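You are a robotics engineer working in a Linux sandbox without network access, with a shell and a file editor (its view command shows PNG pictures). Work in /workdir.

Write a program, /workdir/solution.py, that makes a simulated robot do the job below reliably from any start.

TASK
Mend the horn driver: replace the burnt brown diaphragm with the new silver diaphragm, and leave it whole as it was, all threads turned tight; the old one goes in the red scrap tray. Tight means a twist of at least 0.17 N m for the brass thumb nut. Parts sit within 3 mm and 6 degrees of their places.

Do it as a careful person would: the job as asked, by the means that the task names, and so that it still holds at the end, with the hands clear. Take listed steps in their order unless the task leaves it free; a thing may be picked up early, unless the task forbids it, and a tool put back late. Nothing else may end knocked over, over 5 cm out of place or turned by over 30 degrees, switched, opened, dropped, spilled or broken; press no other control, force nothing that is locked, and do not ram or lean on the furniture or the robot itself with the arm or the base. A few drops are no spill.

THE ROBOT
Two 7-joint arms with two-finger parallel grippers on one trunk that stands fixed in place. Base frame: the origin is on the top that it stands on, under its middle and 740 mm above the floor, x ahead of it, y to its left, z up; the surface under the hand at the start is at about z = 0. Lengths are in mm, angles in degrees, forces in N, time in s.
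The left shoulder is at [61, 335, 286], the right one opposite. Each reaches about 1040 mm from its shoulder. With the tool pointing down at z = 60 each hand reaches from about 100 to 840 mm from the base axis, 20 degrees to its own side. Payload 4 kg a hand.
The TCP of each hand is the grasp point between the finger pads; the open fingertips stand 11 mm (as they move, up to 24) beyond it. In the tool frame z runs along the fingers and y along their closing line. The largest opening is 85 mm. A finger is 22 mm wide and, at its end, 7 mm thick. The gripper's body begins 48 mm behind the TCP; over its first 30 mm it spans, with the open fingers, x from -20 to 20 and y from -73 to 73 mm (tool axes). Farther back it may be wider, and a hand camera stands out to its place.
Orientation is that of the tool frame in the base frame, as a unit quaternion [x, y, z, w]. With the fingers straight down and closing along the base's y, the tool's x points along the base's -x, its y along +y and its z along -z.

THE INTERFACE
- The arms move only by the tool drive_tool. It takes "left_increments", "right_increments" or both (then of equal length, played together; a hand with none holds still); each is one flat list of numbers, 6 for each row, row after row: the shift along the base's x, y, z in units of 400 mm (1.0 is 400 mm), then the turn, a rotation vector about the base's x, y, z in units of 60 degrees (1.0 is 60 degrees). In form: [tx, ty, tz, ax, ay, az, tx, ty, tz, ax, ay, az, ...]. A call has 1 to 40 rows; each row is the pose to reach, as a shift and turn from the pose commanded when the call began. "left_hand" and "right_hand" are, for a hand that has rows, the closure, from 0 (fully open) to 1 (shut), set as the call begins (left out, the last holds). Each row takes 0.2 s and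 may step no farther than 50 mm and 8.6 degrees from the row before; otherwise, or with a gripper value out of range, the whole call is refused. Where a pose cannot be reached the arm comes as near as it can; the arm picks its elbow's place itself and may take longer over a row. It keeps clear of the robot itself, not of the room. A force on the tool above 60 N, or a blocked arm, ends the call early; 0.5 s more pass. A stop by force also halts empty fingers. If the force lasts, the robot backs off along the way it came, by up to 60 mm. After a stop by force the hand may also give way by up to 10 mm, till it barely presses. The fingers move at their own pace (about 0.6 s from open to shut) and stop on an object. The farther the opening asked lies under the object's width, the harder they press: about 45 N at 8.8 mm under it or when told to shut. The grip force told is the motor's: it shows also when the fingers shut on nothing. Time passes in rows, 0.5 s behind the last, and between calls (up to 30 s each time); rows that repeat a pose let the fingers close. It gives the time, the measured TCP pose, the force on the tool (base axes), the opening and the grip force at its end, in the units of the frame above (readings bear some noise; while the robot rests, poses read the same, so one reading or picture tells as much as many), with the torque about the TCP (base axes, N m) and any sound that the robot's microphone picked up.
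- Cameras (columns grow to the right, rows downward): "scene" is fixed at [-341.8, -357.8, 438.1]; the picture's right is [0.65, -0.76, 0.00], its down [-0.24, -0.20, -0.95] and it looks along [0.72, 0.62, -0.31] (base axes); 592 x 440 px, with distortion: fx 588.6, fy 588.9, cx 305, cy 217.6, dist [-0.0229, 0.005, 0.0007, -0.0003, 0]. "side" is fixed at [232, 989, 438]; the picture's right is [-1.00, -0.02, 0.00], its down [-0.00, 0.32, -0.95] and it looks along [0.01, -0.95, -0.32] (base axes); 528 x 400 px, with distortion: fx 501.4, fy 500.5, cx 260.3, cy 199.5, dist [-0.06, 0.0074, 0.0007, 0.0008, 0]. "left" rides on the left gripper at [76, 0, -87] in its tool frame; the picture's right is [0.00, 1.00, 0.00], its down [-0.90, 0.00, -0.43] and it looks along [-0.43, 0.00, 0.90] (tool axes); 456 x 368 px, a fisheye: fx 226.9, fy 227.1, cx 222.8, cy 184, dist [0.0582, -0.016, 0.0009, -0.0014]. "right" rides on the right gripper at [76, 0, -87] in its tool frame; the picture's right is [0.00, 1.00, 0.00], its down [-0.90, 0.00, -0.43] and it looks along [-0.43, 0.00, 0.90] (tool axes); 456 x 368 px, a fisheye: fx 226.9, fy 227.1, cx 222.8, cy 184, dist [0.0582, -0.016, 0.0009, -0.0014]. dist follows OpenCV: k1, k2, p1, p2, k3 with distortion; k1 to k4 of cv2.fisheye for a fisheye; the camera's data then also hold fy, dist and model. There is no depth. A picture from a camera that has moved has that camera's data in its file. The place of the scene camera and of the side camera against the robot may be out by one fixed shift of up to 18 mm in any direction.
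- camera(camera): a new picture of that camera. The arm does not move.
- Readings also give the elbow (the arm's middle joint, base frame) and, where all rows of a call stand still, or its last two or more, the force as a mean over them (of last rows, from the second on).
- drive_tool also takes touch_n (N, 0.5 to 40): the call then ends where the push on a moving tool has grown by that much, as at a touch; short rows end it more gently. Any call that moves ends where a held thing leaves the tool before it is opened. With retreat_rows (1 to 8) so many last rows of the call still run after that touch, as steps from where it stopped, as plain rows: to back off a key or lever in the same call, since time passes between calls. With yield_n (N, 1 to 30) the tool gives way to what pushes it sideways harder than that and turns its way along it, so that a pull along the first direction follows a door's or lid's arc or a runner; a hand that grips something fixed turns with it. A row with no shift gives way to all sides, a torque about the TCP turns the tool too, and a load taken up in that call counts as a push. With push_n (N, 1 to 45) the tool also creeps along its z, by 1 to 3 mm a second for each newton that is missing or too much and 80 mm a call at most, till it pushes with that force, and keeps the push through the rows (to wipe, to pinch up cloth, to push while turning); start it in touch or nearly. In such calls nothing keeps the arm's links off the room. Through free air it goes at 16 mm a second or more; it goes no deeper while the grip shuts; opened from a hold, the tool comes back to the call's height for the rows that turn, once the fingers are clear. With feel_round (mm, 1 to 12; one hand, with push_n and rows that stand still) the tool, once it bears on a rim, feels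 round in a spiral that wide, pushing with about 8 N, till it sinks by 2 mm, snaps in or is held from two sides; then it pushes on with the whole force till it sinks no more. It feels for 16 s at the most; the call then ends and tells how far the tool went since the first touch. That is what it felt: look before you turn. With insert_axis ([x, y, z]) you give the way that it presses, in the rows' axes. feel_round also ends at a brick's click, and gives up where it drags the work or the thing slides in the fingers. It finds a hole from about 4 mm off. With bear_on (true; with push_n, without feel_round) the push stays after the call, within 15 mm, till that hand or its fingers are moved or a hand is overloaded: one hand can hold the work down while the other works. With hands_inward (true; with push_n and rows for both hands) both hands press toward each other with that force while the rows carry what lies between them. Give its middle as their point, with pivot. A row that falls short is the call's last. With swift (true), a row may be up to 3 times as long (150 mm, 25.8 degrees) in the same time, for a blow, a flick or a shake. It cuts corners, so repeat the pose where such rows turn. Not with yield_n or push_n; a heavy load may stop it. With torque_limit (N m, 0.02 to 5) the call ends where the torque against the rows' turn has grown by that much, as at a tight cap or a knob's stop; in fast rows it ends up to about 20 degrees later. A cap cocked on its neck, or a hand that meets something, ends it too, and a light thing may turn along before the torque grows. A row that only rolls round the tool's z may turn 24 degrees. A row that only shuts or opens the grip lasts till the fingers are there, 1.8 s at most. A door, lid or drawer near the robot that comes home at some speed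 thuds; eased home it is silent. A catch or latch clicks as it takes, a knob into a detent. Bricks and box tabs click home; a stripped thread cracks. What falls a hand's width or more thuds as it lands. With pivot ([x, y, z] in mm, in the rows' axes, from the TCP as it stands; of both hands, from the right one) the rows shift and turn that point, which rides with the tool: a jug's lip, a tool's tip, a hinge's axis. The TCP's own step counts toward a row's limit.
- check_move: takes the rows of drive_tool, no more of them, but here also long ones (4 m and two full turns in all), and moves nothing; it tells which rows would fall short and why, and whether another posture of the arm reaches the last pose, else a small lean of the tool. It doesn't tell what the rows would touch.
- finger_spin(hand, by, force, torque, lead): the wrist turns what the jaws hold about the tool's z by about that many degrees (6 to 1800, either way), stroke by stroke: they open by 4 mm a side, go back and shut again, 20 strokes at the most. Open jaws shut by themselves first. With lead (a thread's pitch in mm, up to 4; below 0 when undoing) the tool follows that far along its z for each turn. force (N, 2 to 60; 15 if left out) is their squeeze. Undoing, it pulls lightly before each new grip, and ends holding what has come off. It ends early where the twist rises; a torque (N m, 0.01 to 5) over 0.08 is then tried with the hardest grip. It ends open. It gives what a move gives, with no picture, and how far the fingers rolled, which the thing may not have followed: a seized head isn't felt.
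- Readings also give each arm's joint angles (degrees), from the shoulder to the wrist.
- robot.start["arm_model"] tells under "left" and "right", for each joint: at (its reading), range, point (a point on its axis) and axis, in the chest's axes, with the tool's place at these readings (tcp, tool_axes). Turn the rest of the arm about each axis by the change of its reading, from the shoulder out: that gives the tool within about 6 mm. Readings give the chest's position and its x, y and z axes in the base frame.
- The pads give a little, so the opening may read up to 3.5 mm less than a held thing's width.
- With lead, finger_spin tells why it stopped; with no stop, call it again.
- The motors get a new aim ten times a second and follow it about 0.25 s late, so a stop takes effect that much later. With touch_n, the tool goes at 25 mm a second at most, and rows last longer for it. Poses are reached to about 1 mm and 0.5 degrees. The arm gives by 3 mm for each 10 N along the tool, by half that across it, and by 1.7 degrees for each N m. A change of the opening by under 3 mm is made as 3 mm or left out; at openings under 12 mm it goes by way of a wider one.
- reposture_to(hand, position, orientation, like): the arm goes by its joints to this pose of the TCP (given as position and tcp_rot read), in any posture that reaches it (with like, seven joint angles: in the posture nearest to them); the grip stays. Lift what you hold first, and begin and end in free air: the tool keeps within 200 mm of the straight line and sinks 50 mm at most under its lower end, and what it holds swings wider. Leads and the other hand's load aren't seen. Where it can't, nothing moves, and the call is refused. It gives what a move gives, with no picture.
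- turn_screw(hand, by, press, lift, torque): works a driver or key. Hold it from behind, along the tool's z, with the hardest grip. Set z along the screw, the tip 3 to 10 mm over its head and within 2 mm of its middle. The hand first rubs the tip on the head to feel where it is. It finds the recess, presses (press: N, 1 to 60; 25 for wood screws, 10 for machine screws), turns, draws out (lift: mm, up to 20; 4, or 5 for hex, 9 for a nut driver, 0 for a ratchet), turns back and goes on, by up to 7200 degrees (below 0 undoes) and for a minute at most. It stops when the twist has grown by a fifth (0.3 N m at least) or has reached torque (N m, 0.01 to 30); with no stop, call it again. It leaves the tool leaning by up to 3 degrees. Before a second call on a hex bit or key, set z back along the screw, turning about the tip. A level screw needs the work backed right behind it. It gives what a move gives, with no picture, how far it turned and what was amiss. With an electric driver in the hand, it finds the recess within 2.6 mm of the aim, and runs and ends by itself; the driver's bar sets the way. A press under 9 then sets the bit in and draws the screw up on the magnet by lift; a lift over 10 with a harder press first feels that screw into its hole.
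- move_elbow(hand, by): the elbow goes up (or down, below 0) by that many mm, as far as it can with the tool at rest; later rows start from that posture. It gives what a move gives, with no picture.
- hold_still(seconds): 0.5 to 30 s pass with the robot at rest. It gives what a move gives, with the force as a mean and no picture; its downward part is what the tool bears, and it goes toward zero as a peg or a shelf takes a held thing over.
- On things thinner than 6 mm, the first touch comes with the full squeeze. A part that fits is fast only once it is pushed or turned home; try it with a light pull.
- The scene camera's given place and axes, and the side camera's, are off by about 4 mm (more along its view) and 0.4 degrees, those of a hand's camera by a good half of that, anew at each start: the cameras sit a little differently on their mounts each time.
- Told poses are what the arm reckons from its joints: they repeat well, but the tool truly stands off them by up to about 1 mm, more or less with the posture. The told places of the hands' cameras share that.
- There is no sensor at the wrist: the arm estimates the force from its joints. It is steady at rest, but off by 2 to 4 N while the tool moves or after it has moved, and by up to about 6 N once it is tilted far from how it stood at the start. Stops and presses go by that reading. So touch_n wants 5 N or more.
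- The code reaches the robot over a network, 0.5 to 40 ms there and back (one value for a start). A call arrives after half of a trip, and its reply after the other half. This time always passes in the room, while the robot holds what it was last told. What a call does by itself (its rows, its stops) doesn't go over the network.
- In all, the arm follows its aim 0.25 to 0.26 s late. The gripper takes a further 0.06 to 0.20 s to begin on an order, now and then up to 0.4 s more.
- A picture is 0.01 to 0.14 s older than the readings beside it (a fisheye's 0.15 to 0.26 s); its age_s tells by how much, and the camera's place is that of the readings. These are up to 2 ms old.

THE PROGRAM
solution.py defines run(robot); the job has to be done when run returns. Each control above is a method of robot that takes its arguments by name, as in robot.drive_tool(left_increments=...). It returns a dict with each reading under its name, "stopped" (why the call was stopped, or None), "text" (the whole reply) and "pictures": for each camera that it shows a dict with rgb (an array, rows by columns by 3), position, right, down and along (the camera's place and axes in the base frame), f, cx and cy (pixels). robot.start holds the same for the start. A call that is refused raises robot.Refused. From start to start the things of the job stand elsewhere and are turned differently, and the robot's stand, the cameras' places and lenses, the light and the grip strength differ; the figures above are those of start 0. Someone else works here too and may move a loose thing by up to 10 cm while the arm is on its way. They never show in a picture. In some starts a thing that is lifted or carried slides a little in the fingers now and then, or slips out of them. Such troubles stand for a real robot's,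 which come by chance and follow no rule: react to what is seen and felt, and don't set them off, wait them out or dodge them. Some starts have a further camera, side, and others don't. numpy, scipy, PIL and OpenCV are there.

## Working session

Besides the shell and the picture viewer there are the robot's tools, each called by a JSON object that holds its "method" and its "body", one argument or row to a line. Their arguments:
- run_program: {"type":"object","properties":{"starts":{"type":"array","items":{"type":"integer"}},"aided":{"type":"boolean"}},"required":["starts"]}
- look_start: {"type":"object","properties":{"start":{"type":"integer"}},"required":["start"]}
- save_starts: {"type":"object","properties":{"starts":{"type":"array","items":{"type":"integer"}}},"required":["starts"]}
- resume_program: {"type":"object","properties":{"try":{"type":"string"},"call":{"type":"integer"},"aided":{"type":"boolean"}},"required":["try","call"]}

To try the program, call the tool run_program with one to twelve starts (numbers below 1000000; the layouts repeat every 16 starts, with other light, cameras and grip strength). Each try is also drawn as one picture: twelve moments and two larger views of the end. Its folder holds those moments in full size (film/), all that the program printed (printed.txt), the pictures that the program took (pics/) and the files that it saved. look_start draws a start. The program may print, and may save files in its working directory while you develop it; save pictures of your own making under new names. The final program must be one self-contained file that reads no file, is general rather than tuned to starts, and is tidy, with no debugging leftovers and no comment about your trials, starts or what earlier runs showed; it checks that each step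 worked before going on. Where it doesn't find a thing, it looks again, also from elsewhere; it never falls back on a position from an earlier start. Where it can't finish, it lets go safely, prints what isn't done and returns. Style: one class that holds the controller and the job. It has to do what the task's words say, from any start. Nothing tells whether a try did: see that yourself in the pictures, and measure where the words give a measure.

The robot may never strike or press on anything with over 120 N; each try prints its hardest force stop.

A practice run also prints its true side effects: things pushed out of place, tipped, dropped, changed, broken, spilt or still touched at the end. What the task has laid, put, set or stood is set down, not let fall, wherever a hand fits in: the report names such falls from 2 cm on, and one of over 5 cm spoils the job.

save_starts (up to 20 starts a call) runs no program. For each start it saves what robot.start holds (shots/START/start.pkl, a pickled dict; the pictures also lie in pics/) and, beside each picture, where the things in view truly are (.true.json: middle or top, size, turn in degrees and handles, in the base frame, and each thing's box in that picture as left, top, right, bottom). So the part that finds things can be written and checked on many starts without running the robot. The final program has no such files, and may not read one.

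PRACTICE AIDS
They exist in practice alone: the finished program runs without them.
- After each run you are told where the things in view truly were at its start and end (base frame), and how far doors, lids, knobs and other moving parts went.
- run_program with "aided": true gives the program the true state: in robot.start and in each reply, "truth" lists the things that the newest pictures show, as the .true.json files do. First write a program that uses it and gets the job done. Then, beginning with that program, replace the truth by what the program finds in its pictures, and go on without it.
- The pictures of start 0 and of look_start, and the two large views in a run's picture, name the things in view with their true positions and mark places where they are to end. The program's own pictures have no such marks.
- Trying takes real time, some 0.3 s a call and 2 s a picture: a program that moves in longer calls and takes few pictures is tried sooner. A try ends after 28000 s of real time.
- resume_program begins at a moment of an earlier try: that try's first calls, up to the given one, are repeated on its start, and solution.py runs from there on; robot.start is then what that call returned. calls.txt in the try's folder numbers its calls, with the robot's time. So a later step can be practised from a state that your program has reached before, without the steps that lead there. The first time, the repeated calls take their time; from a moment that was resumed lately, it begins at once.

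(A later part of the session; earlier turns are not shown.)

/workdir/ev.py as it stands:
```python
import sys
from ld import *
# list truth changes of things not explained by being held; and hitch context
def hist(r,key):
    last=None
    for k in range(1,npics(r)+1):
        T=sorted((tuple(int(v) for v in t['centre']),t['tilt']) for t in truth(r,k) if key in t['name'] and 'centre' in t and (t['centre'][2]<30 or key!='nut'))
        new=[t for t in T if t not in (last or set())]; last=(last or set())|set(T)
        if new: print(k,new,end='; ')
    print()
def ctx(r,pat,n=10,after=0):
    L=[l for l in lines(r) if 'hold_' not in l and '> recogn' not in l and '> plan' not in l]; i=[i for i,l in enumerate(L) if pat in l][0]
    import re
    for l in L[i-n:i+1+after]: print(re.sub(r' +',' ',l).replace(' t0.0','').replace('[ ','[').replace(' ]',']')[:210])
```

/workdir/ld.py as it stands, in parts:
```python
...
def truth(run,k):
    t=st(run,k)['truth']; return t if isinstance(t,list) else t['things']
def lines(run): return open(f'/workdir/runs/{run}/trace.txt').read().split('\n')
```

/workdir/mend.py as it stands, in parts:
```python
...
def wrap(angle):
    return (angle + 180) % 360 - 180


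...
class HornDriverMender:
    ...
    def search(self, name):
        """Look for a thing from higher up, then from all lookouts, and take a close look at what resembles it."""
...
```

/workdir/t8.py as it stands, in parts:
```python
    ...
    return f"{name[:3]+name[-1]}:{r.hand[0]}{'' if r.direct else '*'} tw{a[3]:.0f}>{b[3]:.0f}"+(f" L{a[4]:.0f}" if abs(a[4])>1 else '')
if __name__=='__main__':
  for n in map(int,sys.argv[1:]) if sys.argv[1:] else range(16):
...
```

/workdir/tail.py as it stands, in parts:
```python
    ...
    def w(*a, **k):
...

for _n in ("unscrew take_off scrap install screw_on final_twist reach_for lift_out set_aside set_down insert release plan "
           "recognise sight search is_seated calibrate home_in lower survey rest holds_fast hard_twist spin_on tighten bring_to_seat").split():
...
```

{"method": "run_program", "body": {
  "starts": [3,8,11,5,6,7,9,12,18,20,29,0],
  "aided": true
}}

```text
start 3: the program ran to its end; ended at 1615 s after 708 calls; force stops 0; side effects: none; picture: runs/013_start3/film.png
truly, at the start (base frame, mm): horn driver magnet middle [317.0, 122.0, 41.0], turned -125.0 degrees; new silver diaphragm middle [344.0, 364.0, 8.0], turned -143.0 degrees; blue clamp ring middle [317.0, 122.0, 61.0], turned -125.0 degrees; black back cover middle [317.0, 122.0, 74.0], turned -125.0 degrees; brass thumb nut middle [325.0, 77.0, 83.0], turned -125.0 degrees; brass thumb nut middle [362.0, 130.0, 83.0], turned -125.0 degrees; brass thumb nut middle [309.0, 167.0, 83.0], turned -125.0 degrees; brass thumb nut middle [272.0, 114.0, 83.0], turned -125.0 degrees; burnt brown diaphragm middle [317.0, 122.0, 51.0], turned -125.0 degrees; red scrap tray top [302.0, -108.0, 4.0], turned -95.0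 degrees; red scrap tray middle [302.0, -108.0, 15.0], turned -95.0 degrees; leaflet middle [588.0, 348.0, 133.0], turned -98.0 degrees
truly, at the end (base frame, mm): horn driver magnet middle [317.0, 121.0, 41.0], turned -126.0 degrees; new silver diaphragm middle [344.0, 364.0, 8.0], turned -143.0 degrees; blue clamp ring middle [317.0, 121.0, 61.0], turned -126.0 degrees; black back cover middle [317.0, 121.0, 74.0], turned -126.0 degrees; brass thumb nut middle [324.0, 76.0, 83.0], turned -163.0 degrees; brass thumb nut middle [362.0, 129.0, 83.0], turned -126.0 degrees; brass thumb nut middle [309.0, 167.0, 83.0], turned -126.0 degrees; brass thumb nut middle [272.0, 114.0, 83.0], turned -126.0 degrees; burnt brown diaphragm middle [317.0, 121.0, 51.0], turned -126.0 degrees; red scrap tray top [302.0, -108.0, 4.0], turned -95.0 degrees
solution.py:1223: RuntimeWarning: invalid value encountered in arccos
  _log("= att None" if r is None else f"= att {middle('nut 1', r)} tilt {np.degrees(np.arccos(r[2, 2])):.0f} dir {bearing(r[:, 2]):.0f} {nut_overlap(a, r)[0]:.2f} {nut_overlap(b, r)[0]:.2f}"); return r
Hitch in 'right': the fingers met something at the nut 1
Hitch in 'right': the fingers met something at the nut 1
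drop 0 True 814
drop 1 True 987
drop 2 True 1202
loose [np.float64(0.0), np.float64(0.0), np.float64(0.0)]
tight [0.3, 0.0, 0.0]
tight [0.3, 0.36, 0.51]
True
708 calls 132 pics 1615s sim 2234s real

start 8: the program ran to its end; ended at 1687 s after 788 calls; force stops 0; side effects: none; picture: runs/013_start8/film.png
truly, at the start (base frame, mm): horn driver magnet middle [564.0, -61.0, 41.0], turned -34.0 degrees; new silver diaphragm middle [265.0, -120.0, 8.0], turned -149.0 degrees; blue clamp ring middle [564.0, -61.0, 61.0], turned -34.0 degrees; black back cover middle [564.0, -61.0, 74.0], turned -34.0 degrees; brass thumb nut middle [609.0, -52.0, 83.0], turned -34.0 degrees; brass thumb nut middle [556.0, -16.0, 83.0], turned -34.0 degrees; brass thumb nut middle [519.0, -69.0, 83.0], turned -34.0 degrees; brass thumb nut middle [573.0, -106.0, 83.0], turned -34.0 degrees; burnt brown diaphragm middle [564.0, -61.0, 51.0], turned -34.0 degrees; red scrap tray top [853.0, -70.0, 4.0], turned -1.0 degrees; leaflet middle [405.0, 223.0, 133.0], turned 4.0 degrees
truly, at the end (base frame, mm): horn driver magnet middle [564.0, -61.0, 41.0], turned -34.0 degrees; new silver diaphragm middle [265.0, -120.0, 8.0], turned -149.0 degrees; blue clamp ring middle [564.0, -61.0, 61.0], turned -34.0 degrees; black back cover middle [564.0, -61.0, 74.0], turned -34.0 degrees; brass thumb nut middle [610.0, -52.0, 83.0], turned 36.0 degrees; brass thumb nut middle [556.0, -15.0, 83.0], turned -34.0 degrees; brass thumb nut middle [519.0, -69.0, 83.0], turned -34.0 degrees; brass thumb nut middle [573.0, -106.0, 83.0], turned -34.0 degrees; burnt brown diaphragm middle [564.0, -61.0, 51.0], turned -34.0 degrees; red scrap tray top [853.0, -70.0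, 4.0], turned -1.0 degrees
drop 0 True 604
Hitch in 'drop': the nut 1 is not in the fingers
solution.py:1223: RuntimeWarning: invalid value encountered in arccos
  _log("= att None" if r is None else f"= att {middle('nut 1', r)} tilt {np.degrees(np.arccos(r[2, 2])):.0f} dir {bearing(r[:, 2]):.0f} {nut_overlap(a, r)[0]:.2f} {nut_overlap(b, r)[0]:.2f}"); return r
drop 1 True 878
Hitch in 'drop': the nut 1 is not in the fingers
Hitch in 'right': the nut 1 is not in the fingers
Hitch in 'right': the nut 1 is not in the fingers
drop 2 True 1269
loose [np.float64(0.0), np.float64(0.0), np.float64(0.0)]
tight [0.27, 0.34, 0.34]
tight [0.4, 0.27, 0.34]
True
788 calls 157 pics 1687s sim 2291s real

start 11: the program ran to its end; ended at 1426 s after 639 calls; force stops 0; side effects: none; picture: runs/013_start11/film.png
truly, at the start (base frame, mm): horn driver magnet middle [582.0, 12.0, 41.0], turned -41.0 degrees; new silver diaphragm middle [356.0, -81.0, 8.0], turned 39.0 degrees; blue clamp ring middle [582.0, 12.0, 61.0], turned -41.0 degrees; black back cover middle [582.0, 12.0, 74.0], turned -41.0 degrees; brass thumb nut middle [627.0, 15.0, 83.0], turned -41.0 degrees; brass thumb nut middle [578.0, 58.0, 83.0], turned -41.0 degrees; brass thumb nut middle [536.0, 8.0, 83.0], turned -41.0 degrees; brass thumb nut middle [585.0, -34.0, 83.0], turned -41.0 degrees; burnt brown diaphragm middle [582.0, 12.0, 51.0], turned -41.0 degrees; red scrap tray top [864.0, -58.0, 4.0], turned -5.0 degrees; leaflet middle [565.0, 285.0, 133.0], turned -16.0 degrees
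truly, at the end (base frame, mm): horn driver magnet middle [582.0, 12.0, 41.0], turned -41.0 degrees; new silver diaphragm middle [356.0, -81.0, 8.0], turned 39.0 degrees; blue clamp ring middle [582.0, 12.0, 61.0], turned -41.0 degrees; black back cover middle [582.0, 12.0, 74.0], turned -41.0 degrees; brass thumb nut middle [628.0, 15.0, 83.0], turned 77.0 degrees; brass thumb nut middle [578.0, 58.0, 83.0], turned -41.0 degrees; brass thumb nut middle [536.0, 8.0, 83.0], turned -41.0 degrees; brass thumb nut middle [585.0, -34.0, 83.0], turned -41.0 degrees; burnt brown diaphragm middle [582.0, 12.0, 51.0], turned -41.0 degrees; red scrap tray top [864.0, -58.0, 4.0], turned -5.0 degrees
drop 0 True 606
solution.py:1223: RuntimeWarning: invalid value encountered in arccos
  _log("= att None" if r is None else f"= att {middle('nut 1', r)} tilt {np.degrees(np.arccos(r[2, 2])):.0f} dir {bearing(r[:, 2]):.0f} {nut_overlap(a, r)[0]:.2f} {nut_overlap(b, r)[0]:.2f}"); return r
drop 1 True 840
drop 2 True 1008
loose [np.float64(0.0), np.float64(0.0), np.float64(0.0)]
tight [0.34, 0.27, 0.27]
tight [0.28, 0.49, 0.34]
True
639 calls 121 pics 1426s sim 1677s real

start 5: the program ran to its end; ended at 1584 s after 700 calls; force stops 0; side effects: none; picture: runs/013_start5/film.png
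truly, at the start (base frame, mm): horn driver magnet middle [277.0, 129.0, 41.0], turned -129.0 degrees; new silver diaphragm middle [247.0, 363.0, 8.0], turned -45.0 degrees; blue clamp ring middle [277.0, 129.0, 61.0], turned -129.0 degrees; black back cover middle [277.0, 129.0, 74.0], turned -129.0 degrees; brass thumb nut middle [281.0, 83.0, 83.0], turned -129.0 degrees; brass thumb nut middle [323.0, 134.0, 83.0], turned -129.0 degrees; brass thumb nut middle [272.0, 175.0, 83.0], turned -129.0 degrees; brass thumb nut middle [231.0, 125.0, 83.0], turned -129.0 degrees; burnt brown diaphragm middle [277.0, 129.0, 51.0], turned -129.0 degrees; red scrap tray top [217.0, -89.0, 4.0], turned -88.0 degrees; leaflet middle [520.0, 351.0, 133.0], turned -103.0 degrees; red scrap tray middle [217.0, -89.0, 15.0], turned -88.0 degrees; horn flare middle [584.0, -267.0, 49.0], turned -88.0 degrees
truly, at the end (base frame, mm): horn driver magnet middle [277.0, 129.0, 41.0], turned -129.0 degrees; new silver diaphragm middle [247.0, 363.0, 8.0], turned -45.0 degrees; blue clamp ring middle [277.0, 129.0, 61.0], turned -129.0 degrees; black back cover middle [277.0, 129.0, 74.0], turned -129.0 degrees; brass thumb nut middle [282.0, 83.0, 83.0], turned 137.0 degrees; brass thumb nut middle [323.0, 133.0, 83.0], turned -129.0 degrees; brass thumb nut middle [273.0, 174.0, 83.0], turned -129.0 degrees; brass thumb nut middle [231.0, 124.0, 83.0], turned -129.0 degrees; burnt brown diaphragm middle [277.0, 129.0, 51.0], turned -129.0 degrees; red scrap tray top [217.0, -91.0, 4.0], turned -89.0 degrees
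drop 0 True 556
solution.py:1223: RuntimeWarning: invalid value encountered in arccos
  _log("= att None" if r is None else f"= att {middle('nut 1', r)} tilt {np.degrees(np.arccos(r[2, 2])):.0f} dir {bearing(r[:, 2]):.0f} {nut_overlap(a, r)[0]:.2f} {nut_overlap(b, r)[0]:.2f}"); return r
drop 1 True 840
Hitch in 'right': the nut 1 is not in the fingers
Hitch in 'right': the nut 1 is not in the fingers
drop 2 True 1168
loose [np.float64(0.3), np.float64(0.0), np.float64(0.0)]
tight [0.3, -0.06, 0.54]
tight [0.34, 0.28, 0.39]
True
700 calls 133 pics 1584s sim 2012s real

start 6: the program ran to its end; ended at 1490 s after 679 calls; force stops 0; side effects: none; picture: runs/013_start6/film.png
truly, at the start (base frame, mm): horn driver magnet middle [243.0, 109.0, 41.0], turned 136.0 degrees; new silver diaphragm middle [412.0, 304.0, 8.0], turned 30.0 degrees; blue clamp ring middle [243.0, 109.0, 61.0], turned 136.0 degrees; black back cover middle [243.0, 109.0, 74.0], turned 136.0 degrees; brass thumb nut middle [197.0, 108.0, 83.0], turned 136.0 degrees; brass thumb nut middle [244.0, 63.0, 83.0], turned 136.0 degrees; brass thumb nut middle [289.0, 110.0, 83.0], turned 136.0 degrees; brass thumb nut middle [242.0, 155.0, 83.0], turned 136.0 degrees; burnt brown diaphragm middle [243.0, 109.0, 51.0], turned 136.0 degrees; red scrap tray top [39.0, -148.0, 4.0], turned -137.0 degrees; leaflet middle [529.0, -33.0, 133.0], turned -156.0 degrees
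truly, at the end (base frame, mm): horn driver magnet middle [243.0, 109.0, 41.0], turned 136.0 degrees; new silver diaphragm middle [412.0, 304.0, 8.0], turned 30.0 degrees; blue clamp ring middle [243.0, 109.0, 61.0], turned 136.0 degrees; black back cover middle [243.0, 109.0, 74.0], turned 136.0 degrees; brass thumb nut middle [197.0, 108.0, 83.0], turned 38.0 degrees; brass thumb nut middle [244.0, 63.0, 83.0], turned 136.0 degrees; brass thumb nut middle [289.0, 110.0, 83.0], turned 136.0 degrees; brass thumb nut middle [242.0, 155.0, 83.0], turned 136.0 degrees; burnt brown diaphragm middle [243.0, 109.0, 51.0], turned 136.0 degrees; red scrap tray top [39.0, -148.0, 4.0], turned -137.0 degrees
drop 0 True 560
drop 1 True 865
drop 2 True 1071
loose [np.float64(0.0), np.float64(0.0), np.float64(0.15)]
tight [0.6, 0.33, 0.3]
tight [0.0, 0.0, 0.0]
True
679 calls 123 pics 1490s sim 1871s real

start 7: the program ran to its end; ended at 1775 s after 993 calls; force stops 0; side effects: none; picture: runs/013_start7/film.png
truly, at the start (base frame, mm): horn driver magnet middle [304.0, 117.0, 41.0], turned -113.0 degrees; new silver diaphragm middle [206.0, 315.0, 8.0], turned 97.0 degrees; blue clamp ring middle [304.0, 117.0, 61.0], turned -113.0 degrees; black back cover middle [304.0, 117.0, 74.0], turned -113.0 degrees; brass thumb nut middle [321.0, 75.0, 83.0], turned -113.0 degrees; brass thumb nut middle [346.0, 134.0, 83.0], turned -113.0 degrees; brass thumb nut middle [286.0, 160.0, 83.0], turned -113.0 degrees; brass thumb nut middle [261.0, 100.0, 83.0], turned -113.0 degrees; burnt brown diaphragm middle [304.0, 117.0, 51.0], turned -113.0 degrees; red scrap tray top [277.0, -125.0, 4.0], turned -88.0 degrees; leaflet middle [572.0, 273.0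, 133.0], turned -101.0 degrees; red scrap tray middle [277.0, -125.0, 15.0], turned -88.0 degrees
truly, at the end (base frame, mm): horn driver magnet middle [304.0, 117.0, 41.0], turned -113.0 degrees; new silver diaphragm middle [206.0, 315.0, 8.0], turned 97.0 degrees; blue clamp ring middle [304.0, 117.0, 61.0], turned -113.0 degrees; black back cover middle [304.0, 117.0, 74.0], turned -113.0 degrees; brass thumb nut middle [291.0, 99.0, 92.0], turned 102.0 degrees; brass thumb nut middle [346.0, 134.0, 83.0], turned -113.0 degrees; brass thumb nut middle [286.0, 160.0, 83.0], turned -113.0 degrees; brass thumb nut middle [261.0, 100.0, 83.0], turned -113.0 degrees; burnt brown diaphragm middle [304.0, 117.0, 51.0], turned -113.0 degrees; red scrap tray top [277.0, -125.0, 4.0], turned -88.0 degrees; leaflet middle [572.0, 273.0, 133.0], turned -101.0 degrees; red scrap tray middle [277.0, -125.0, 15.0], turned -88.0 degrees
drop 0 True 703
drop 1 True 890
Hitch in 'right': the nut 1 can't be made out well enough
Hitch in 'right': the nut 1 can't be made out well enough
Hitch in 'right': the nut 1 can't be made out well enough
Hitch in 'right': the nut 1 can't be made out well enough
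Hitch in 'right': the nut 1 can't be made out well enough
Hitch in 'right': the nut 1 can't be made out well enough
Hitch in 'right': the nut 1 can't be made out well enough
Hitch in 'right': the nut 1 can't be made out well enough
drop 2 False 1775
993 calls 249 pics 1775s sim 1623s real

start 9: the program ran to its end; ended at 1978 s after 947 calls; force stops 0; side effects: none; picture: runs/013_start9/film.png
truly, at the start (base frame, mm): horn driver magnet middle [600.0, -16.0, 41.0], turned 40.0 degrees; new silver diaphragm middle [759.0, -20.0, 8.0], turned -41.0 degrees; blue clamp ring middle [600.0, -16.0, 61.0], turned 40.0 degrees; black back cover middle [600.0, -16.0, 74.0], turned 40.0 degrees; brass thumb nut middle [604.0, 30.0, 83.0], turned 40.0 degrees; brass thumb nut middle [554.0, -11.0, 83.0], turned 40.0 degrees; brass thumb nut middle [595.0, -61.0, 83.0], turned 40.0 degrees; brass thumb nut middle [645.0, -20.0, 83.0], turned 40.0 degrees; burnt brown diaphragm middle [600.0, -16.0, 51.0], turned 40.0 degrees; red scrap tray top [978.0, 24.0, 4.0], turned 4.0 degrees; leaflet middle [640.0, 308.0, 133.0], turned 9.0 degrees
truly, at the end (base frame, mm): horn driver magnet middle [600.0, -15.0, 41.0], turned 40.0 degrees; new silver diaphragm middle [759.0, -20.0, 8.0], turned -41.0 degrees; blue clamp ring middle [600.0, -15.0, 61.0], turned 40.0 degrees; black back cover middle [600.0, -15.0, 74.0], turned 40.0 degrees; brass thumb nut middle [604.0, 30.0, 83.0], turned 101.0 degrees; brass thumb nut middle [554.0, -11.0, 83.0], turned 40.0 degrees; brass thumb nut middle [595.0, -61.0, 83.0], turned 40.0 degrees; brass thumb nut middle [645.0, -20.0, 83.0], turned 40.0 degrees; burnt brown diaphragm middle [600.0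, -15.0, 51.0], turned 40.0 degrees; red scrap tray top [978.0, 24.0, 4.0], turned 4.0 degrees
drop 0 True 666
Hitch in 'right': not upright
drop 1 True 1266
drop 2 True 1565
loose [np.float64(0.33), np.float64(0.0), np.float64(0.0)]
tight [0.28, 0.28, 0.34]
tight [0.41, 0.28, 0.28]
True
947 calls 199 pics 1978s sim 2232s real

start 12: the program ran to its end; ended at 1357 s after 586 calls; force stops 0; side effects: none; picture: runs/013_start12/film.png
truly, at the start (base frame, mm): horn driver magnet middle [535.0, -233.0, 41.0], turned -30.0 degrees; new silver diaphragm middle [595.0, -52.0, 8.0], turned 84.0 degrees; blue clamp ring middle [535.0, -233.0, 61.0], turned -30.0 degrees; black back cover middle [535.0, -233.0, 74.0], turned -30.0 degrees; brass thumb nut middle [579.0, -220.0, 83.0], turned -30.0 degrees; brass thumb nut middle [523.0, -188.0, 83.0], turned -30.0 degrees; brass thumb nut middle [490.0, -245.0, 83.0], turned -30.0 degrees; brass thumb nut middle [547.0, -277.0, 83.0], turned -30.0 degrees; burnt brown diaphragm middle [535.0, -233.0, 51.0], turned -30.0 degrees; red scrap tray top [910.0, -149.0, 4.0], turned -6.0 degrees; leaflet middle [680.0, 217.0, 133.0], turned 0.0 degrees
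truly, at the end (base frame, mm): horn driver magnet middle [535.0, -233.0, 41.0], turned -30.0 degrees; new silver diaphragm middle [595.0, -52.0, 8.0], turned 84.0 degrees; blue clamp ring middle [535.0, -233.0, 61.0], turned -30.0 degrees; black back cover middle [535.0, -233.0, 74.0], turned -30.0 degrees; brass thumb nut middle [579.0, -220.0, 83.0], turned -163.0 degrees; brass thumb nut middle [523.0, -188.0, 83.0], turned -30.0 degrees; brass thumb nut middle [491.0, -245.0, 83.0], turned -30.0 degrees; brass thumb nut middle [547.0, -277.0, 83.0], turned -30.0 degrees; burnt brown diaphragm middle [535.0, -233.0, 51.0], turned -30.0 degrees; red scrap tray top [910.0, -149.0, 4.0], turned -6.0 degrees
drop 0 True 569
solution.py:1223: RuntimeWarning: invalid value encountered in arccos
  _log("= att None" if r is None else f"= att {middle('nut 1', r)} tilt {np.degrees(np.arccos(r[2, 2])):.0f} dir {bearing(r[:, 2]):.0f} {nut_overlap(a, r)[0]:.2f} {nut_overlap(b, r)[0]:.2f}"); return r
drop 1 True 764
drop 2 True 960
loose [np.float64(0.27), np.float64(0.0), np.float64(0.0)]
tight [0.34, 0.41, 0.48]
tight [0.28, 0.28, 0.27]
True
586 calls 109 pics 1357s sim 1562s real

start 18: the program ran to its end; ended at 1960 s after 911 calls; force stops 0; side effects: none; picture: runs/013_start18/film.png
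truly, at the start (base frame, mm): horn driver magnet middle [495.0, -58.0, 41.0], turned -13.0 degrees; new silver diaphragm middle [419.0, 139.0, 8.0], turned -178.0 degrees; blue clamp ring middle [495.0, -58.0, 61.0], turned -13.0 degrees; black back cover middle [495.0, -58.0, 74.0], turned -13.0 degrees; brass thumb nut middle [534.0, -34.0, 83.0], turned -13.0 degrees; brass thumb nut middle [470.0, -19.0, 83.0], turned -13.0 degrees; brass thumb nut middle [456.0, -83.0, 83.0], turned -13.0 degrees; brass thumb nut middle [519.0, -97.0, 83.0], turned -13.0 degrees; burnt brown diaphragm middle [495.0, -58.0, 51.0], turned -13.0 degrees; red scrap tray top [725.0, -15.0, 4.0], turned -26.0 degrees; leaflet middle [578.0, 288.0, 133.0], turned -9.0 degrees; red scrap tray middle [725.0, -15.0, 15.0], turned -26.0 degrees
truly, at the end (base frame, mm): horn driver magnet middle [495.0, -58.0, 41.0], turned -13.0 degrees; new silver diaphragm middle [419.0, 139.0, 8.0], turned -178.0 degrees; blue clamp ring middle [495.0, -58.0, 61.0], turned -13.0 degrees; black back cover middle [495.0, -58.0, 74.0], turned -13.0 degrees; brass thumb nut middle [534.0, -34.0, 83.0], turned -104.0 degrees; brass thumb nut middle [471.0, -19.0, 83.0], turned -13.0 degrees; brass thumb nut middle [455.0, -83.0, 83.0], turned -13.0 degrees; brass thumb nut middle [519.0, -98.0, 83.0], turned -13.0 degrees; burnt brown diaphragm middle [495.0, -58.0, 51.0], turned -13.0 degrees; red scrap tray top [725.0, -15.0, 4.0], turned -26.0 degrees
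drop 0 True 556
Hitch in 'right': the nut 1 is not in the fingers
Hitch in 'right': the nut 1 is not in the fingers
Hitch in 'right': the nut 1 is not in the fingers
Hitch in 'right': stopped in row 13 (left hand): the arm was blocked (upper arm on something outside); the commanded pose is now the measured one
Hitch in 'right': stopped in row 4 (left hand): the arm was blocked (upper arm on something outside); the commanded pose is now the measured one
drop 1 True 1193
Hitch in 'right': stopped in row 2 (left hand): the arm was blocked; the commanded pose is now the measured one
Hitch in 'right': the nut 1 is not in the fingers
drop 2 True 1567
loose [np.float64(0.3), np.float64(0.0), np.float64(0.0)]
tight [0.3, 0.3, 0.45]
tight [0.39, 0.3, 0.45]
True
911 calls 174 pics 1960s sim 2486s real

start 20: the program ran to its end; ended at 1556 s after 706 calls; force stops 0; side effects: none; picture: runs/013_start20/film.png
truly, at the start (base frame, mm): horn driver magnet middle [250.0, 131.0, 41.0], turned -112.0 degrees; new silver diaphragm middle [231.0, 337.0, 8.0], turned 179.0 degrees; blue clamp ring middle [250.0, 131.0, 61.0], turned -112.0 degrees; black back cover middle [250.0, 131.0, 74.0], turned -112.0 degrees; brass thumb nut middle [268.0, 88.0, 83.0], turned -112.0 degrees; brass thumb nut middle [292.0, 149.0, 83.0], turned -112.0 degrees; brass thumb nut middle [232.0, 173.0, 83.0], turned -112.0 degrees; brass thumb nut middle [208.0, 113.0, 83.0], turned -112.0 degrees; burnt brown diaphragm middle [250.0, 131.0, 51.0], turned -112.0 degrees; red scrap tray top [347.0, -150.0, 4.0], turned -87.0 degrees; red scrap tray middle [347.0, -150.0, 15.0], turned -87.0 degrees; leaflet middle [505.0, 196.0, 133.0], turned -98.0 degrees
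truly, at the end (base frame, mm): horn driver magnet middle [250.0, 131.0, 41.0], turned -112.0 degrees; new silver diaphragm middle [231.0, 338.0, 8.0], turned 180.0 degrees; blue clamp ring middle [250.0, 131.0, 61.0], turned -113.0 degrees; black back cover middle [250.0, 131.0, 74.0], turned -113.0 degrees; brass thumb nut middle [267.0, 88.0, 83.0], turned -161.0 degrees; brass thumb nut middle [292.0, 148.0, 83.0], turned -112.0 degrees; brass thumb nut middle [232.0, 173.0, 83.0], turned -112.0 degrees; brass thumb nut middle [207.0, 113.0, 83.0], turned -112.0 degrees; burnt brown diaphragm middle [250.0, 131.0, 51.0], turned -112.0 degrees; red scrap tray top [347.0, -150.0, 4.0], turned -87.0 degrees
drop 0 True 708
drop 1 True 1002
drop 2 True 1085
loose [np.float64(0.0), np.float64(-0.0), np.float64(0.0)]
tight [0.58, 0.58, 0.58]
tight [0.3, 0.54, 0.6]
True
706 calls 125 pics 1556s sim 1726s real

start 29: the program ran to its end; ended at 1052 s after 451 calls; force stops 0; side effects: hd scrap was pushed out of place; picture: runs/013_start29/film.png
truly, at the start (base frame, mm): horn driver magnet middle [521.0, 125.0, 41.0], turned 53.0 degrees; new silver diaphragm middle [604.0, -107.0, 8.0], turned -5.0 degrees; blue clamp ring middle [521.0, 125.0, 61.0], turned 53.0 degrees; black back cover middle [521.0, 125.0, 74.0], turned 53.0 degrees; brass thumb nut middle [514.0, 171.0, 83.0], turned 53.0 degrees; brass thumb nut middle [475.0, 119.0, 83.0], turned 53.0 degrees; brass thumb nut middle [527.0, 80.0, 83.0], turned 53.0 degrees; brass thumb nut middle [566.0, 131.0, 83.0], turned 53.0 degrees; burnt brown diaphragm middle [521.0, 125.0, 51.0], turned 53.0 degrees; red scrap tray top [711.0, 154.0, 4.0], turned -173.0 degrees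; leaflet middle [472.0, 362.0, 133.0], turned 16.0 degrees; red scrap tray middle [711.0, 154.0, 15.0], turned -173.0 degrees
truly, at the end (base frame, mm): horn driver magnet middle [521.0, 125.0, 41.0], turned 53.0 degrees; new silver diaphragm middle [606.0, -87.0, 8.0], turned 113.0 degrees; blue clamp ring middle [521.0, 125.0, 61.0], turned 53.0 degrees; black back cover middle [521.0, 125.0, 74.0], turned 53.0 degrees; brass thumb nut middle [460.0, 248.0, 10.0], turned -91.0 degrees; brass thumb nut middle [475.0, 119.0, 83.0], turned 53.0 degrees; brass thumb nut middle [527.0, 80.0, 83.0], turned 53.0 degrees; brass thumb nut middle [566.0, 131.0, 83.0], turned 53.0 degrees; burnt brown diaphragm middle [521.0, 125.0, 51.0], turned 53.0 degrees; red scrap tray top [415.0, 176.0, 29.0], turned -153.0 degrees; red scrap tray middle [413.0, 177.0, 40.0], turned -153.0 degrees; leaflet middle [472.0, 362.0, 133.0], turned 16.0 degrees
drop 0 True 635
Hitch in 'right': the fingers met something at the nut 1
Hitch in 'right': the fingers met something at the nut 1
Hitch in 'right': the fingers met something at the nut 1
Hitch in 'right': the fingers met something at the nut 1
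drop 1 True 1002
CRASH elf.attempt("right", upright); print("drop", k, ok, round(_t[0]))
  File "solution.py", line 502, in attempt
    step(*arguments)
    ~~~~^^^^^^^^^^^^
  File "solution.py", line 1271, in upright
    if not toppled(self.loose["nut 1"]): return
                   ~~~~~~~~~~^^^^^^^^^
KeyError: 'nut 1'

451 calls 95 pics 1052s sim 1311s real

start 0: the program ran to its end; ended at 497 s after 191 calls; force stops 0; side effects: none; picture: runs/013_start0/film.png
truly, at the start (base frame, mm): horn driver magnet middle [191.0, 131.0, 41.0], turned -115.0 degrees; new silver diaphragm middle [354.0, 288.0, 8.0], turned 84.0 degrees; blue clamp ring middle [191.0, 131.0, 61.0], turned -115.0 degrees; black back cover middle [191.0, 131.0, 74.0], turned -115.0 degrees; brass thumb nut middle [206.0, 88.0, 83.0], turned -115.0 degrees; brass thumb nut middle [234.0, 146.0, 83.0], turned -115.0 degrees; brass thumb nut middle [176.0, 174.0, 83.0], turned -115.0 degrees; brass thumb nut middle [148.0, 115.0, 83.0], turned -115.0 degrees; burnt brown diaphragm middle [191.0, 131.0, 51.0], turned -115.0 degrees; red scrap tray top [379.0, -9.0, 4.0], turned -12.0 degrees; red scrap tray middle [379.0, -9.0, 15.0], turned -12.0 degrees; leaflet middle [598.0, 157.0, 133.0], turned -90.0 degrees
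truly, at the end (base frame, mm): horn driver magnet middle [191.0, 131.0, 41.0], turned -116.0 degrees; new silver diaphragm middle [354.0, 288.0, 8.0], turned 84.0 degrees; blue clamp ring middle [191.0, 131.0, 61.0], turned -116.0 degrees; black back cover middle [191.0, 131.0, 74.0], turned -116.0 degrees; brass thumb nut middle [86.0, 53.0, 13.0], turned -173.0 degrees; brass thumb nut middle [234.0, 146.0, 83.0], turned -116.0 degrees; brass thumb nut middle [176.0, 174.0, 83.0], turned -116.0 degrees; brass thumb nut middle [148.0, 115.0, 83.0], turned -116.0 degrees; burnt brown diaphragm middle [191.0, 131.0, 51.0], turned -116.0 degrees; red scrap tray top [379.0, -9.0, 4.0], turned -12.0 degrees; red scrap tray middle [379.0, -9.0, 15.0], turned -12.0 degrees
Hitch in 'right': no hand can take the nut 1 where it belongs
Hitch in 'right': no hand can take the nut 1 where it belongs
Hitch in 'right': no hand can take the nut 1 where it belongs
Hitch in 'right': no hand can take the nut 1 where it belongs
Hitch in 'right': no hand can take the nut 1 where it belongs
Hitch in 'right': no hand can take the nut 1 where it belongs
Hitch in 'right': no hand can take the nut 1 where it belongs
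Hitch in 'right': no hand can take the nut 1 where it belongs
drop 0 False 497
191 calls 38 pics 497s sim 701s real
```

```bash
cd /workdir; cat > t13.py <<'E'
from ev import *
r='013_start29'
hist(r,'tray'); hist(r,'silver'); hist(r,'nut')
E
timeout 100 python3 t13.py; grep -n "< plan\|= att\|! \|STOP" runs/013_start29/trace.txt | tail -42 | sed -E 's/ +/ /g; s/grasp=<[^>]*> //' | cut -c1-170
```

```text
11 [((711, 154, 15), 0)]; 69 [((710, 155, 15), 0)]; 71 [((711, 155, 15), 0)]; 73 [((713, 154, 15), 0)]; 75 [((714, 153, 15), 0)]; 77 [((697, 147, 15), 0)]; 78 [((341, -109, 101), 65)]; 79 [((486, -120, 15), 0)]; 85 [((487, -115, 15), 0)]; 86 [((296, -128, 206), 73)]; 87 [((496, -133, 15), 0)]; 92 [((488, -134, 16), 1)]; 93 [((413, 177, 40), 17)]; 
1 [((604, -107, 8), 0)]; 79 [((606, -87, 8), 180)]; 
28 [((388, 125, 13), 0)]; 33 [((388, 125, 13), 1)]; 34 [((188, 27, 11), 92)]; 52 [((188, 28, 11), 92)]; 54 [((653, -3, 13), 0)]; 59 [((653, -2, 13), 0)]; 60 [((660, 225, 13), 180)]; 77 [((660, 226, 13), 179)]; 79 [((457, -33, 10), 73)]; 85 [((457, -30, 10), 72)]; 87 [((480, -48, 13), 0)]; 92 [((481, -47, 13), 1)]; 93 [((460, 248, 10), 72)]; 
524: = att [188.2 28.2 10.9] tilt 90 dir 50 0.89 0.87
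563: = att [652.1 -2.5 12.5] tilt 0 dir 0 0.94 0.97
567: < plan {hand=right goal=<325.0 130.0 0.0 h60.0 t0.0> direct=True}
578: = att [652.2 -2.6 12.5] tilt 0 dir 0 0.94 0.96
628: = att [660.7 224.8 11.5] tilt 180 dir 43 0.88 0.86
639: = att [660. 225.3 11.5] tilt 180 dir 43 0.87 0.85
643: < plan {hand=left goal=<340.0 22.5 24.0 h150.0 t0.0> direct=False}
660: = att [659.3 224.9 11.5] tilt 180 dir -10 0.91 0.94
662: < plan {hand=left goal=<462.6 -41.4 20.0 h150.0 t65.0> direct=False}
673: = att [659.3 225. 11.5] tilt 180 dir -10 0.89 0.94
678: #317 755s drive <663.9 223.4 54.3 h-9.7 t15.1> F[ 0.7 -1.6 3.9] Tz0.14 w34.1 g0.3 J[ 14 69 13 38 -12 90 4] {'touch_n': 7} STOP stopped in row 9 (left hand): the forc
679: #318 757s drive <665.1 221.7 50.8 h-9.9 t14.8> F[-1.7 -1. 2.9] Tz0.12 w34.1 g0.0 J[ 13 69 13 38 -12 89 5] {'touch_n': 10} STOP stopped in row 7 (left hand): the forc
682:! reach_for the fingers met something at the nut 1
685: < plan {hand=left goal=<340.0 22.5 24.0 h150.0 t0.0> direct=False}
696: = att [659.3 225.1 11.5] tilt 180 dir -10 0.88 0.94
701: #328 784s drive <660.2 225.3 53.1 h-39.9 t0.2> F[-1.5 -0.4 3.6] Tz0.15 w34.1 g0.6 J[12 55 4 67 -4 58 33] {'touch_n': 7} STOP stopped in row 10 (left hand): the force
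702: #329 785s drive <659.7 225.0 53.1 h-39.9 t0.2> F[-0.9 0. 3. ] Tz0.1 w34.1 g0.0 J[12 54 4 68 -4 58 33] {'touch_n': 10} STOP stopped in row 2 (left hand): the force on
705:! reach_for the fingers met something at the nut 1
708: < plan {hand=left goal=<402.5 62.5 24.0 h120.0 t0.0> direct=False}
719: = att [659.3 225.1 11.5] tilt 180 dir -10 0.90 0.93
725: #340 814s drive <659.5 225.0 53.3 h20.3 t0.2> F[-2. 1.5 2.9] Tz0.06 w34.1 g0.1 J[ 13 54 6 68 -6 58 -26] {'touch_n': 7} STOP stopped in row 9 (left hand): the force o
726: #341 816s drive <661.5 222.1 52.7 h20.2 t0.8> F[-0.3 0.8 5.3] Tz0.02 w34.1 g0.1 J[ 13 54 6 68 -6 57 -26] {'touch_n': 10} STOP stopped in row 7 (left hand): the force
729:! reach_for the fingers met something at the nut 1
732: < plan {hand=left goal=<340.0 22.5 24.0 h90.0 t0.0> direct=False}
743: = att [659.3 225.1 11.5] tilt 180 dir -10 0.90 0.94
749: #352 848s drive <660.4 224.6 52.9 h50.3 t0.3> F[0.4 0.6 2.2] Tz0.18 w34.1 g0.3 J[ 16 55 13 68 -13 58 -52] {'touch_n': 7} STOP stopped in row 11 (left hand): the forc
750: #353 849s drive <662.3 223.3 52.9 h50.2 t0.7> F[-0.6 1.7 4. ] Tz0.15 w34.1 g0.4 J[ 16 55 13 68 -13 58 -52] {'touch_n': 10} STOP stopped in row 6 (left hand): the for
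753:! reach_for the fingers met something at the nut 1
756: < plan {hand=left goal=<462.6 -41.4 20.0 h150.0 t65.0> direct=False}
768: = att [658.9 224.8 11.5] tilt 180 dir -10 0.90 0.93
773: #364 879s drive <663.3 222.5 52.3 h-9.8 t15.1> F[-2.6 -1.7 2.1] Tz0.09 w34.1 g0.4 J[10 69 -1 38 1 89 0] {'touch_n': 7} STOP stopped in row 12 (left hand): the force 
791: #376 910s drive <461.3 -40.5 33.3 h-29.6 t50.2> F[ 2. 1.7 -0.6] Tz-0.03 w25.3 g35.4 J[ 63 52 15 131 -14 -49 -16] {'touch_n': 7} STOP stopped in row 21 (left hand): t
792: #377 912s drive <460.2 -40.4 33.3 h-29.5 t50.4> F[2.2 2.6 0.5] Tz-0.26 w25.3 g35.5 J[ 63 53 15 131 -14 -49 -16] {'touch_n': 10} STOP stopped in row 4 (left hand): th
807: = att [456.7 -32.2 10.1] tilt 73 dir -18 0.84 0.83
818: = att [456.2 -31.8 10.1] tilt 73 dir -18 0.82 0.80
822: < plan {hand=left goal=<477.5 -50.0 0.0 h-30.0 t0.0> direct=False}
833: = att [456. -31.6 10.1] tilt 73 dir -18 0.83 0.79
856: #412 988s drive <465.6 -43.7 33.8 h-29.8 t58.6> F[3. 1.4 1.6] Tz-0.22 w25.3 g34.7 J[ 63 59 12 133 -18 -65 -16] {'touch_n': 7} STOP stopped in row 22 (left hand): the
857: #413 990s drive <465.6 -43.2 33.9 h-29.5 t58.1> F[1.2 3.4 2.1] Tz-0.41 w25.3 g34.4 J[ 63 59 12 133 -18 -64 -16] {'touch_n': 10} STOP stopped in row 5 (left hand): th
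872: = att [479.4 -47.5 12.5] tilt 0 dir -0 0.91 0.92
876: < plan {hand=left goal=<457.5 7.5 0.0 h-30.0 t0.0> direct=True}
887: = att [479.5 -48. 12.5] tilt 0 dir -0 0.90 0.92
```

View /workdir/runs/013_start29/film.png

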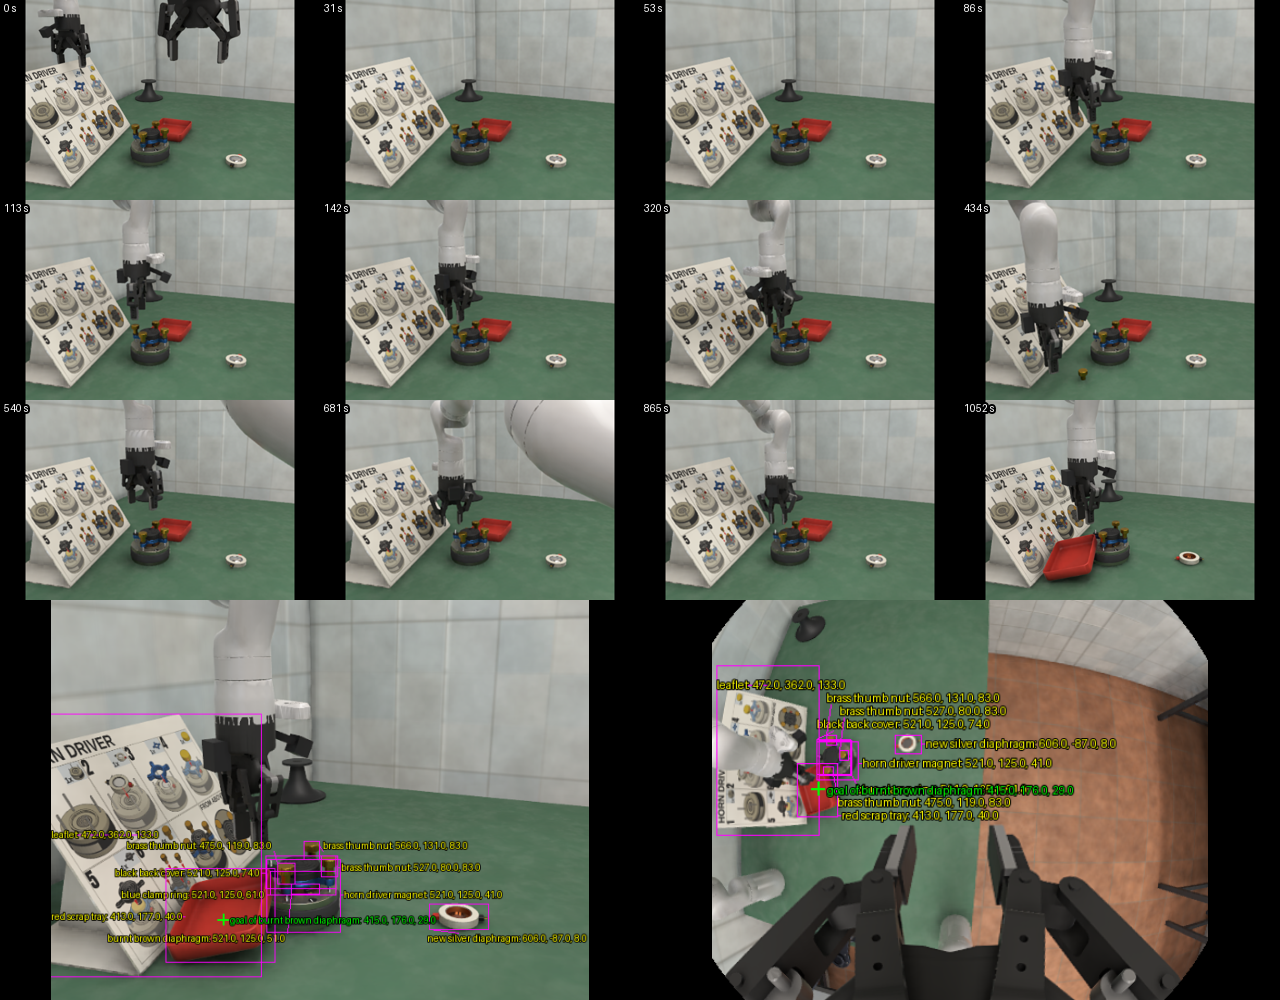

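```bash
cd /workdir; cat > t17.py <<'E'
from ev import *
import re
# summary of every pick of a toppled nut
def picks(r):
    L=lines(r); out=[]
    for i,l in enumerate(L):
        if '> lift_out' in l or 'reach_for the fingers met' in l:
            A=[x for x in L[max(0,i-22):i] if '= att' in x]
            if not A or 'tilt 0 ' in A[-1]: continue
            k=int([x for x in L[:i] if 'PIC' in x][-1].split()[-1]); a=[float(x) for x in re.findall(r'-?\d+\.?\d*',A[-1].replace('nan','180'))]
            T=min((t for t in truth(r,k) if 'nut' in t['name'] and 'centre' in t),key=lambda t:np.linalg.norm(np.array(t['centre'])-a[:3]))
            d=[x for x in L[:i] if 'drive' in x][-1]; h,t,w=map(float,re.search(r' h(\S+) t(\S+)>.* w(\S+) ',d).groups())
            nxt=L[i:i+60]; e=[x for x in nxt if '! ' in x or '< set_down' in x][0]
            sd=[x for x in nxt if '> set_down' in x]
            out.append(f"{k}:t{a[3]:.0f}/{T['tilt']} turn{wrap(h-a[4]):.0f} L{t:.0f} w{w:.1f}"+(' LOST' if 'not in' in e else ' MET' if 'met' in e else ' ->'+sd[0].split(' t')[-1][:-4] if sd and 'set_down' in e and '!' not in e else ' X'))
    return out
if __name__=='__main__':
  for s in sys.argv[2:]: print(s,' | '.join(picks(f'{sys.argv[1]}_start{s}')))
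E
timeout 100 python3 t17.py 013 3 8 11 5 6 7 9 12 18 20 29; python3 - <<'E'
from ev import *
ctx('013_start18','upper arm',4,6)
print([t for t in truth('013_start29',11) if 'tray' in t['name'] or 'horn' in t['name']])
E
```

```text
 #447 PIC 99
 = fit <288.9 -48.8 24.0 h121.0> -> (<288.8 -49.4 24.0 h121.1>, 0.44)
 #448 995s drive <293.3 -55.9 38.9 h-58.9 t30.1> F[0.6 0.1 -1.4] Tz0.09 w22.4 g20.3 J[64 59 10 70 -7 82 5] 
#449 998s drive <431.6 46.1 66.8 h-75.2 t4.0> F[-0.2 -1.3 -1.2] Tz0.17 w22.4 g20.0 J[36 37 1 104 -6 36 44] 
#450 1002s drive <361.6 74.3 76.1 h-90.2 t34.0> F[-0.8 -0.8 -0.7] Tz0.11 w22.4 g20.3 J[-18 45 -48 131 -12 4 85] STOP stopped in row 13 (left hand): the arm was blocked (upper arm on something outside); the comm
> set_aside ()
 #451 1003s drive <357.9 75.3 75.1 h-91.5 t33.7> F[-1.1 -3.4 0.1] Tz0.09 w22.4 g20.0 J[-18 45 -48 131 -11 6 86] STOP stopped in row 4 (left hand): the arm was blocked (upper arm on something outside); the comma
! set_aside stopped in row 4 (left hand): the arm was blocked (upper arm on something outside); the commanded pose is now the measured one
> set_aside ()
 #452 1006s drive <384.4 -3.4 70.3 h-69.0 t34.0> F[0. -2.5 -1.3] Tz0.38 w22.4 g19.9 J[2 44 -43 131 -28 -16 68] 
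 #453 1009s move_ <383.9 -3.5 70.1 h-69.0 t33.9> F[-1.4 -0.9 -1.8] Tz0.32 w22.4 g20.8 J[19 37 -19 131 33 -16 4] {'by': 200}
[{'name': 'horn driver magnet', 'centre': [521.0, 125.0, 41.0], 'size': [115.0, 115.0, 81.0], 'yaw': 53.0, 'tilt': 0, 'foot_top_z': [0.0, 81.0]}, {'name': 'red scrap tray', 'top': [711.0, 154.0, 4.0], 'size': [128.0, 108.0], 'yaw': -173.0}, {'name': 'red scrap tray', 'centre': [711.0, 154.0, 15.0], 'size': [140.0, 120.0, 30.0], 'yaw': -173.0, 'tilt': 0, 'foot_top_z': [0.0, 30.0]}]Traceback (most recent call last):
  File "/workdir/t17.py", line 18, in <module>
    for s in sys.argv[2:]: print(s,' | '.join(picks(f'{sys.argv[1]}_start{s}')))
                                              ~~~~~^^^^^^^^^^^^^^^^^^^^^^^^^^^
  File "/workdir/t17.py", line 13, in picks
    nxt=L[i:i+60]; e=[x for x in nxt if '! ' in x or '< set_down' in x][0]
                     ~~~~~~~~~~~~~~~~~~~~~~~~~~~~~~~~~~~~~~~~~~~~~~~~~~^^^
IndexError: list index out of range
```

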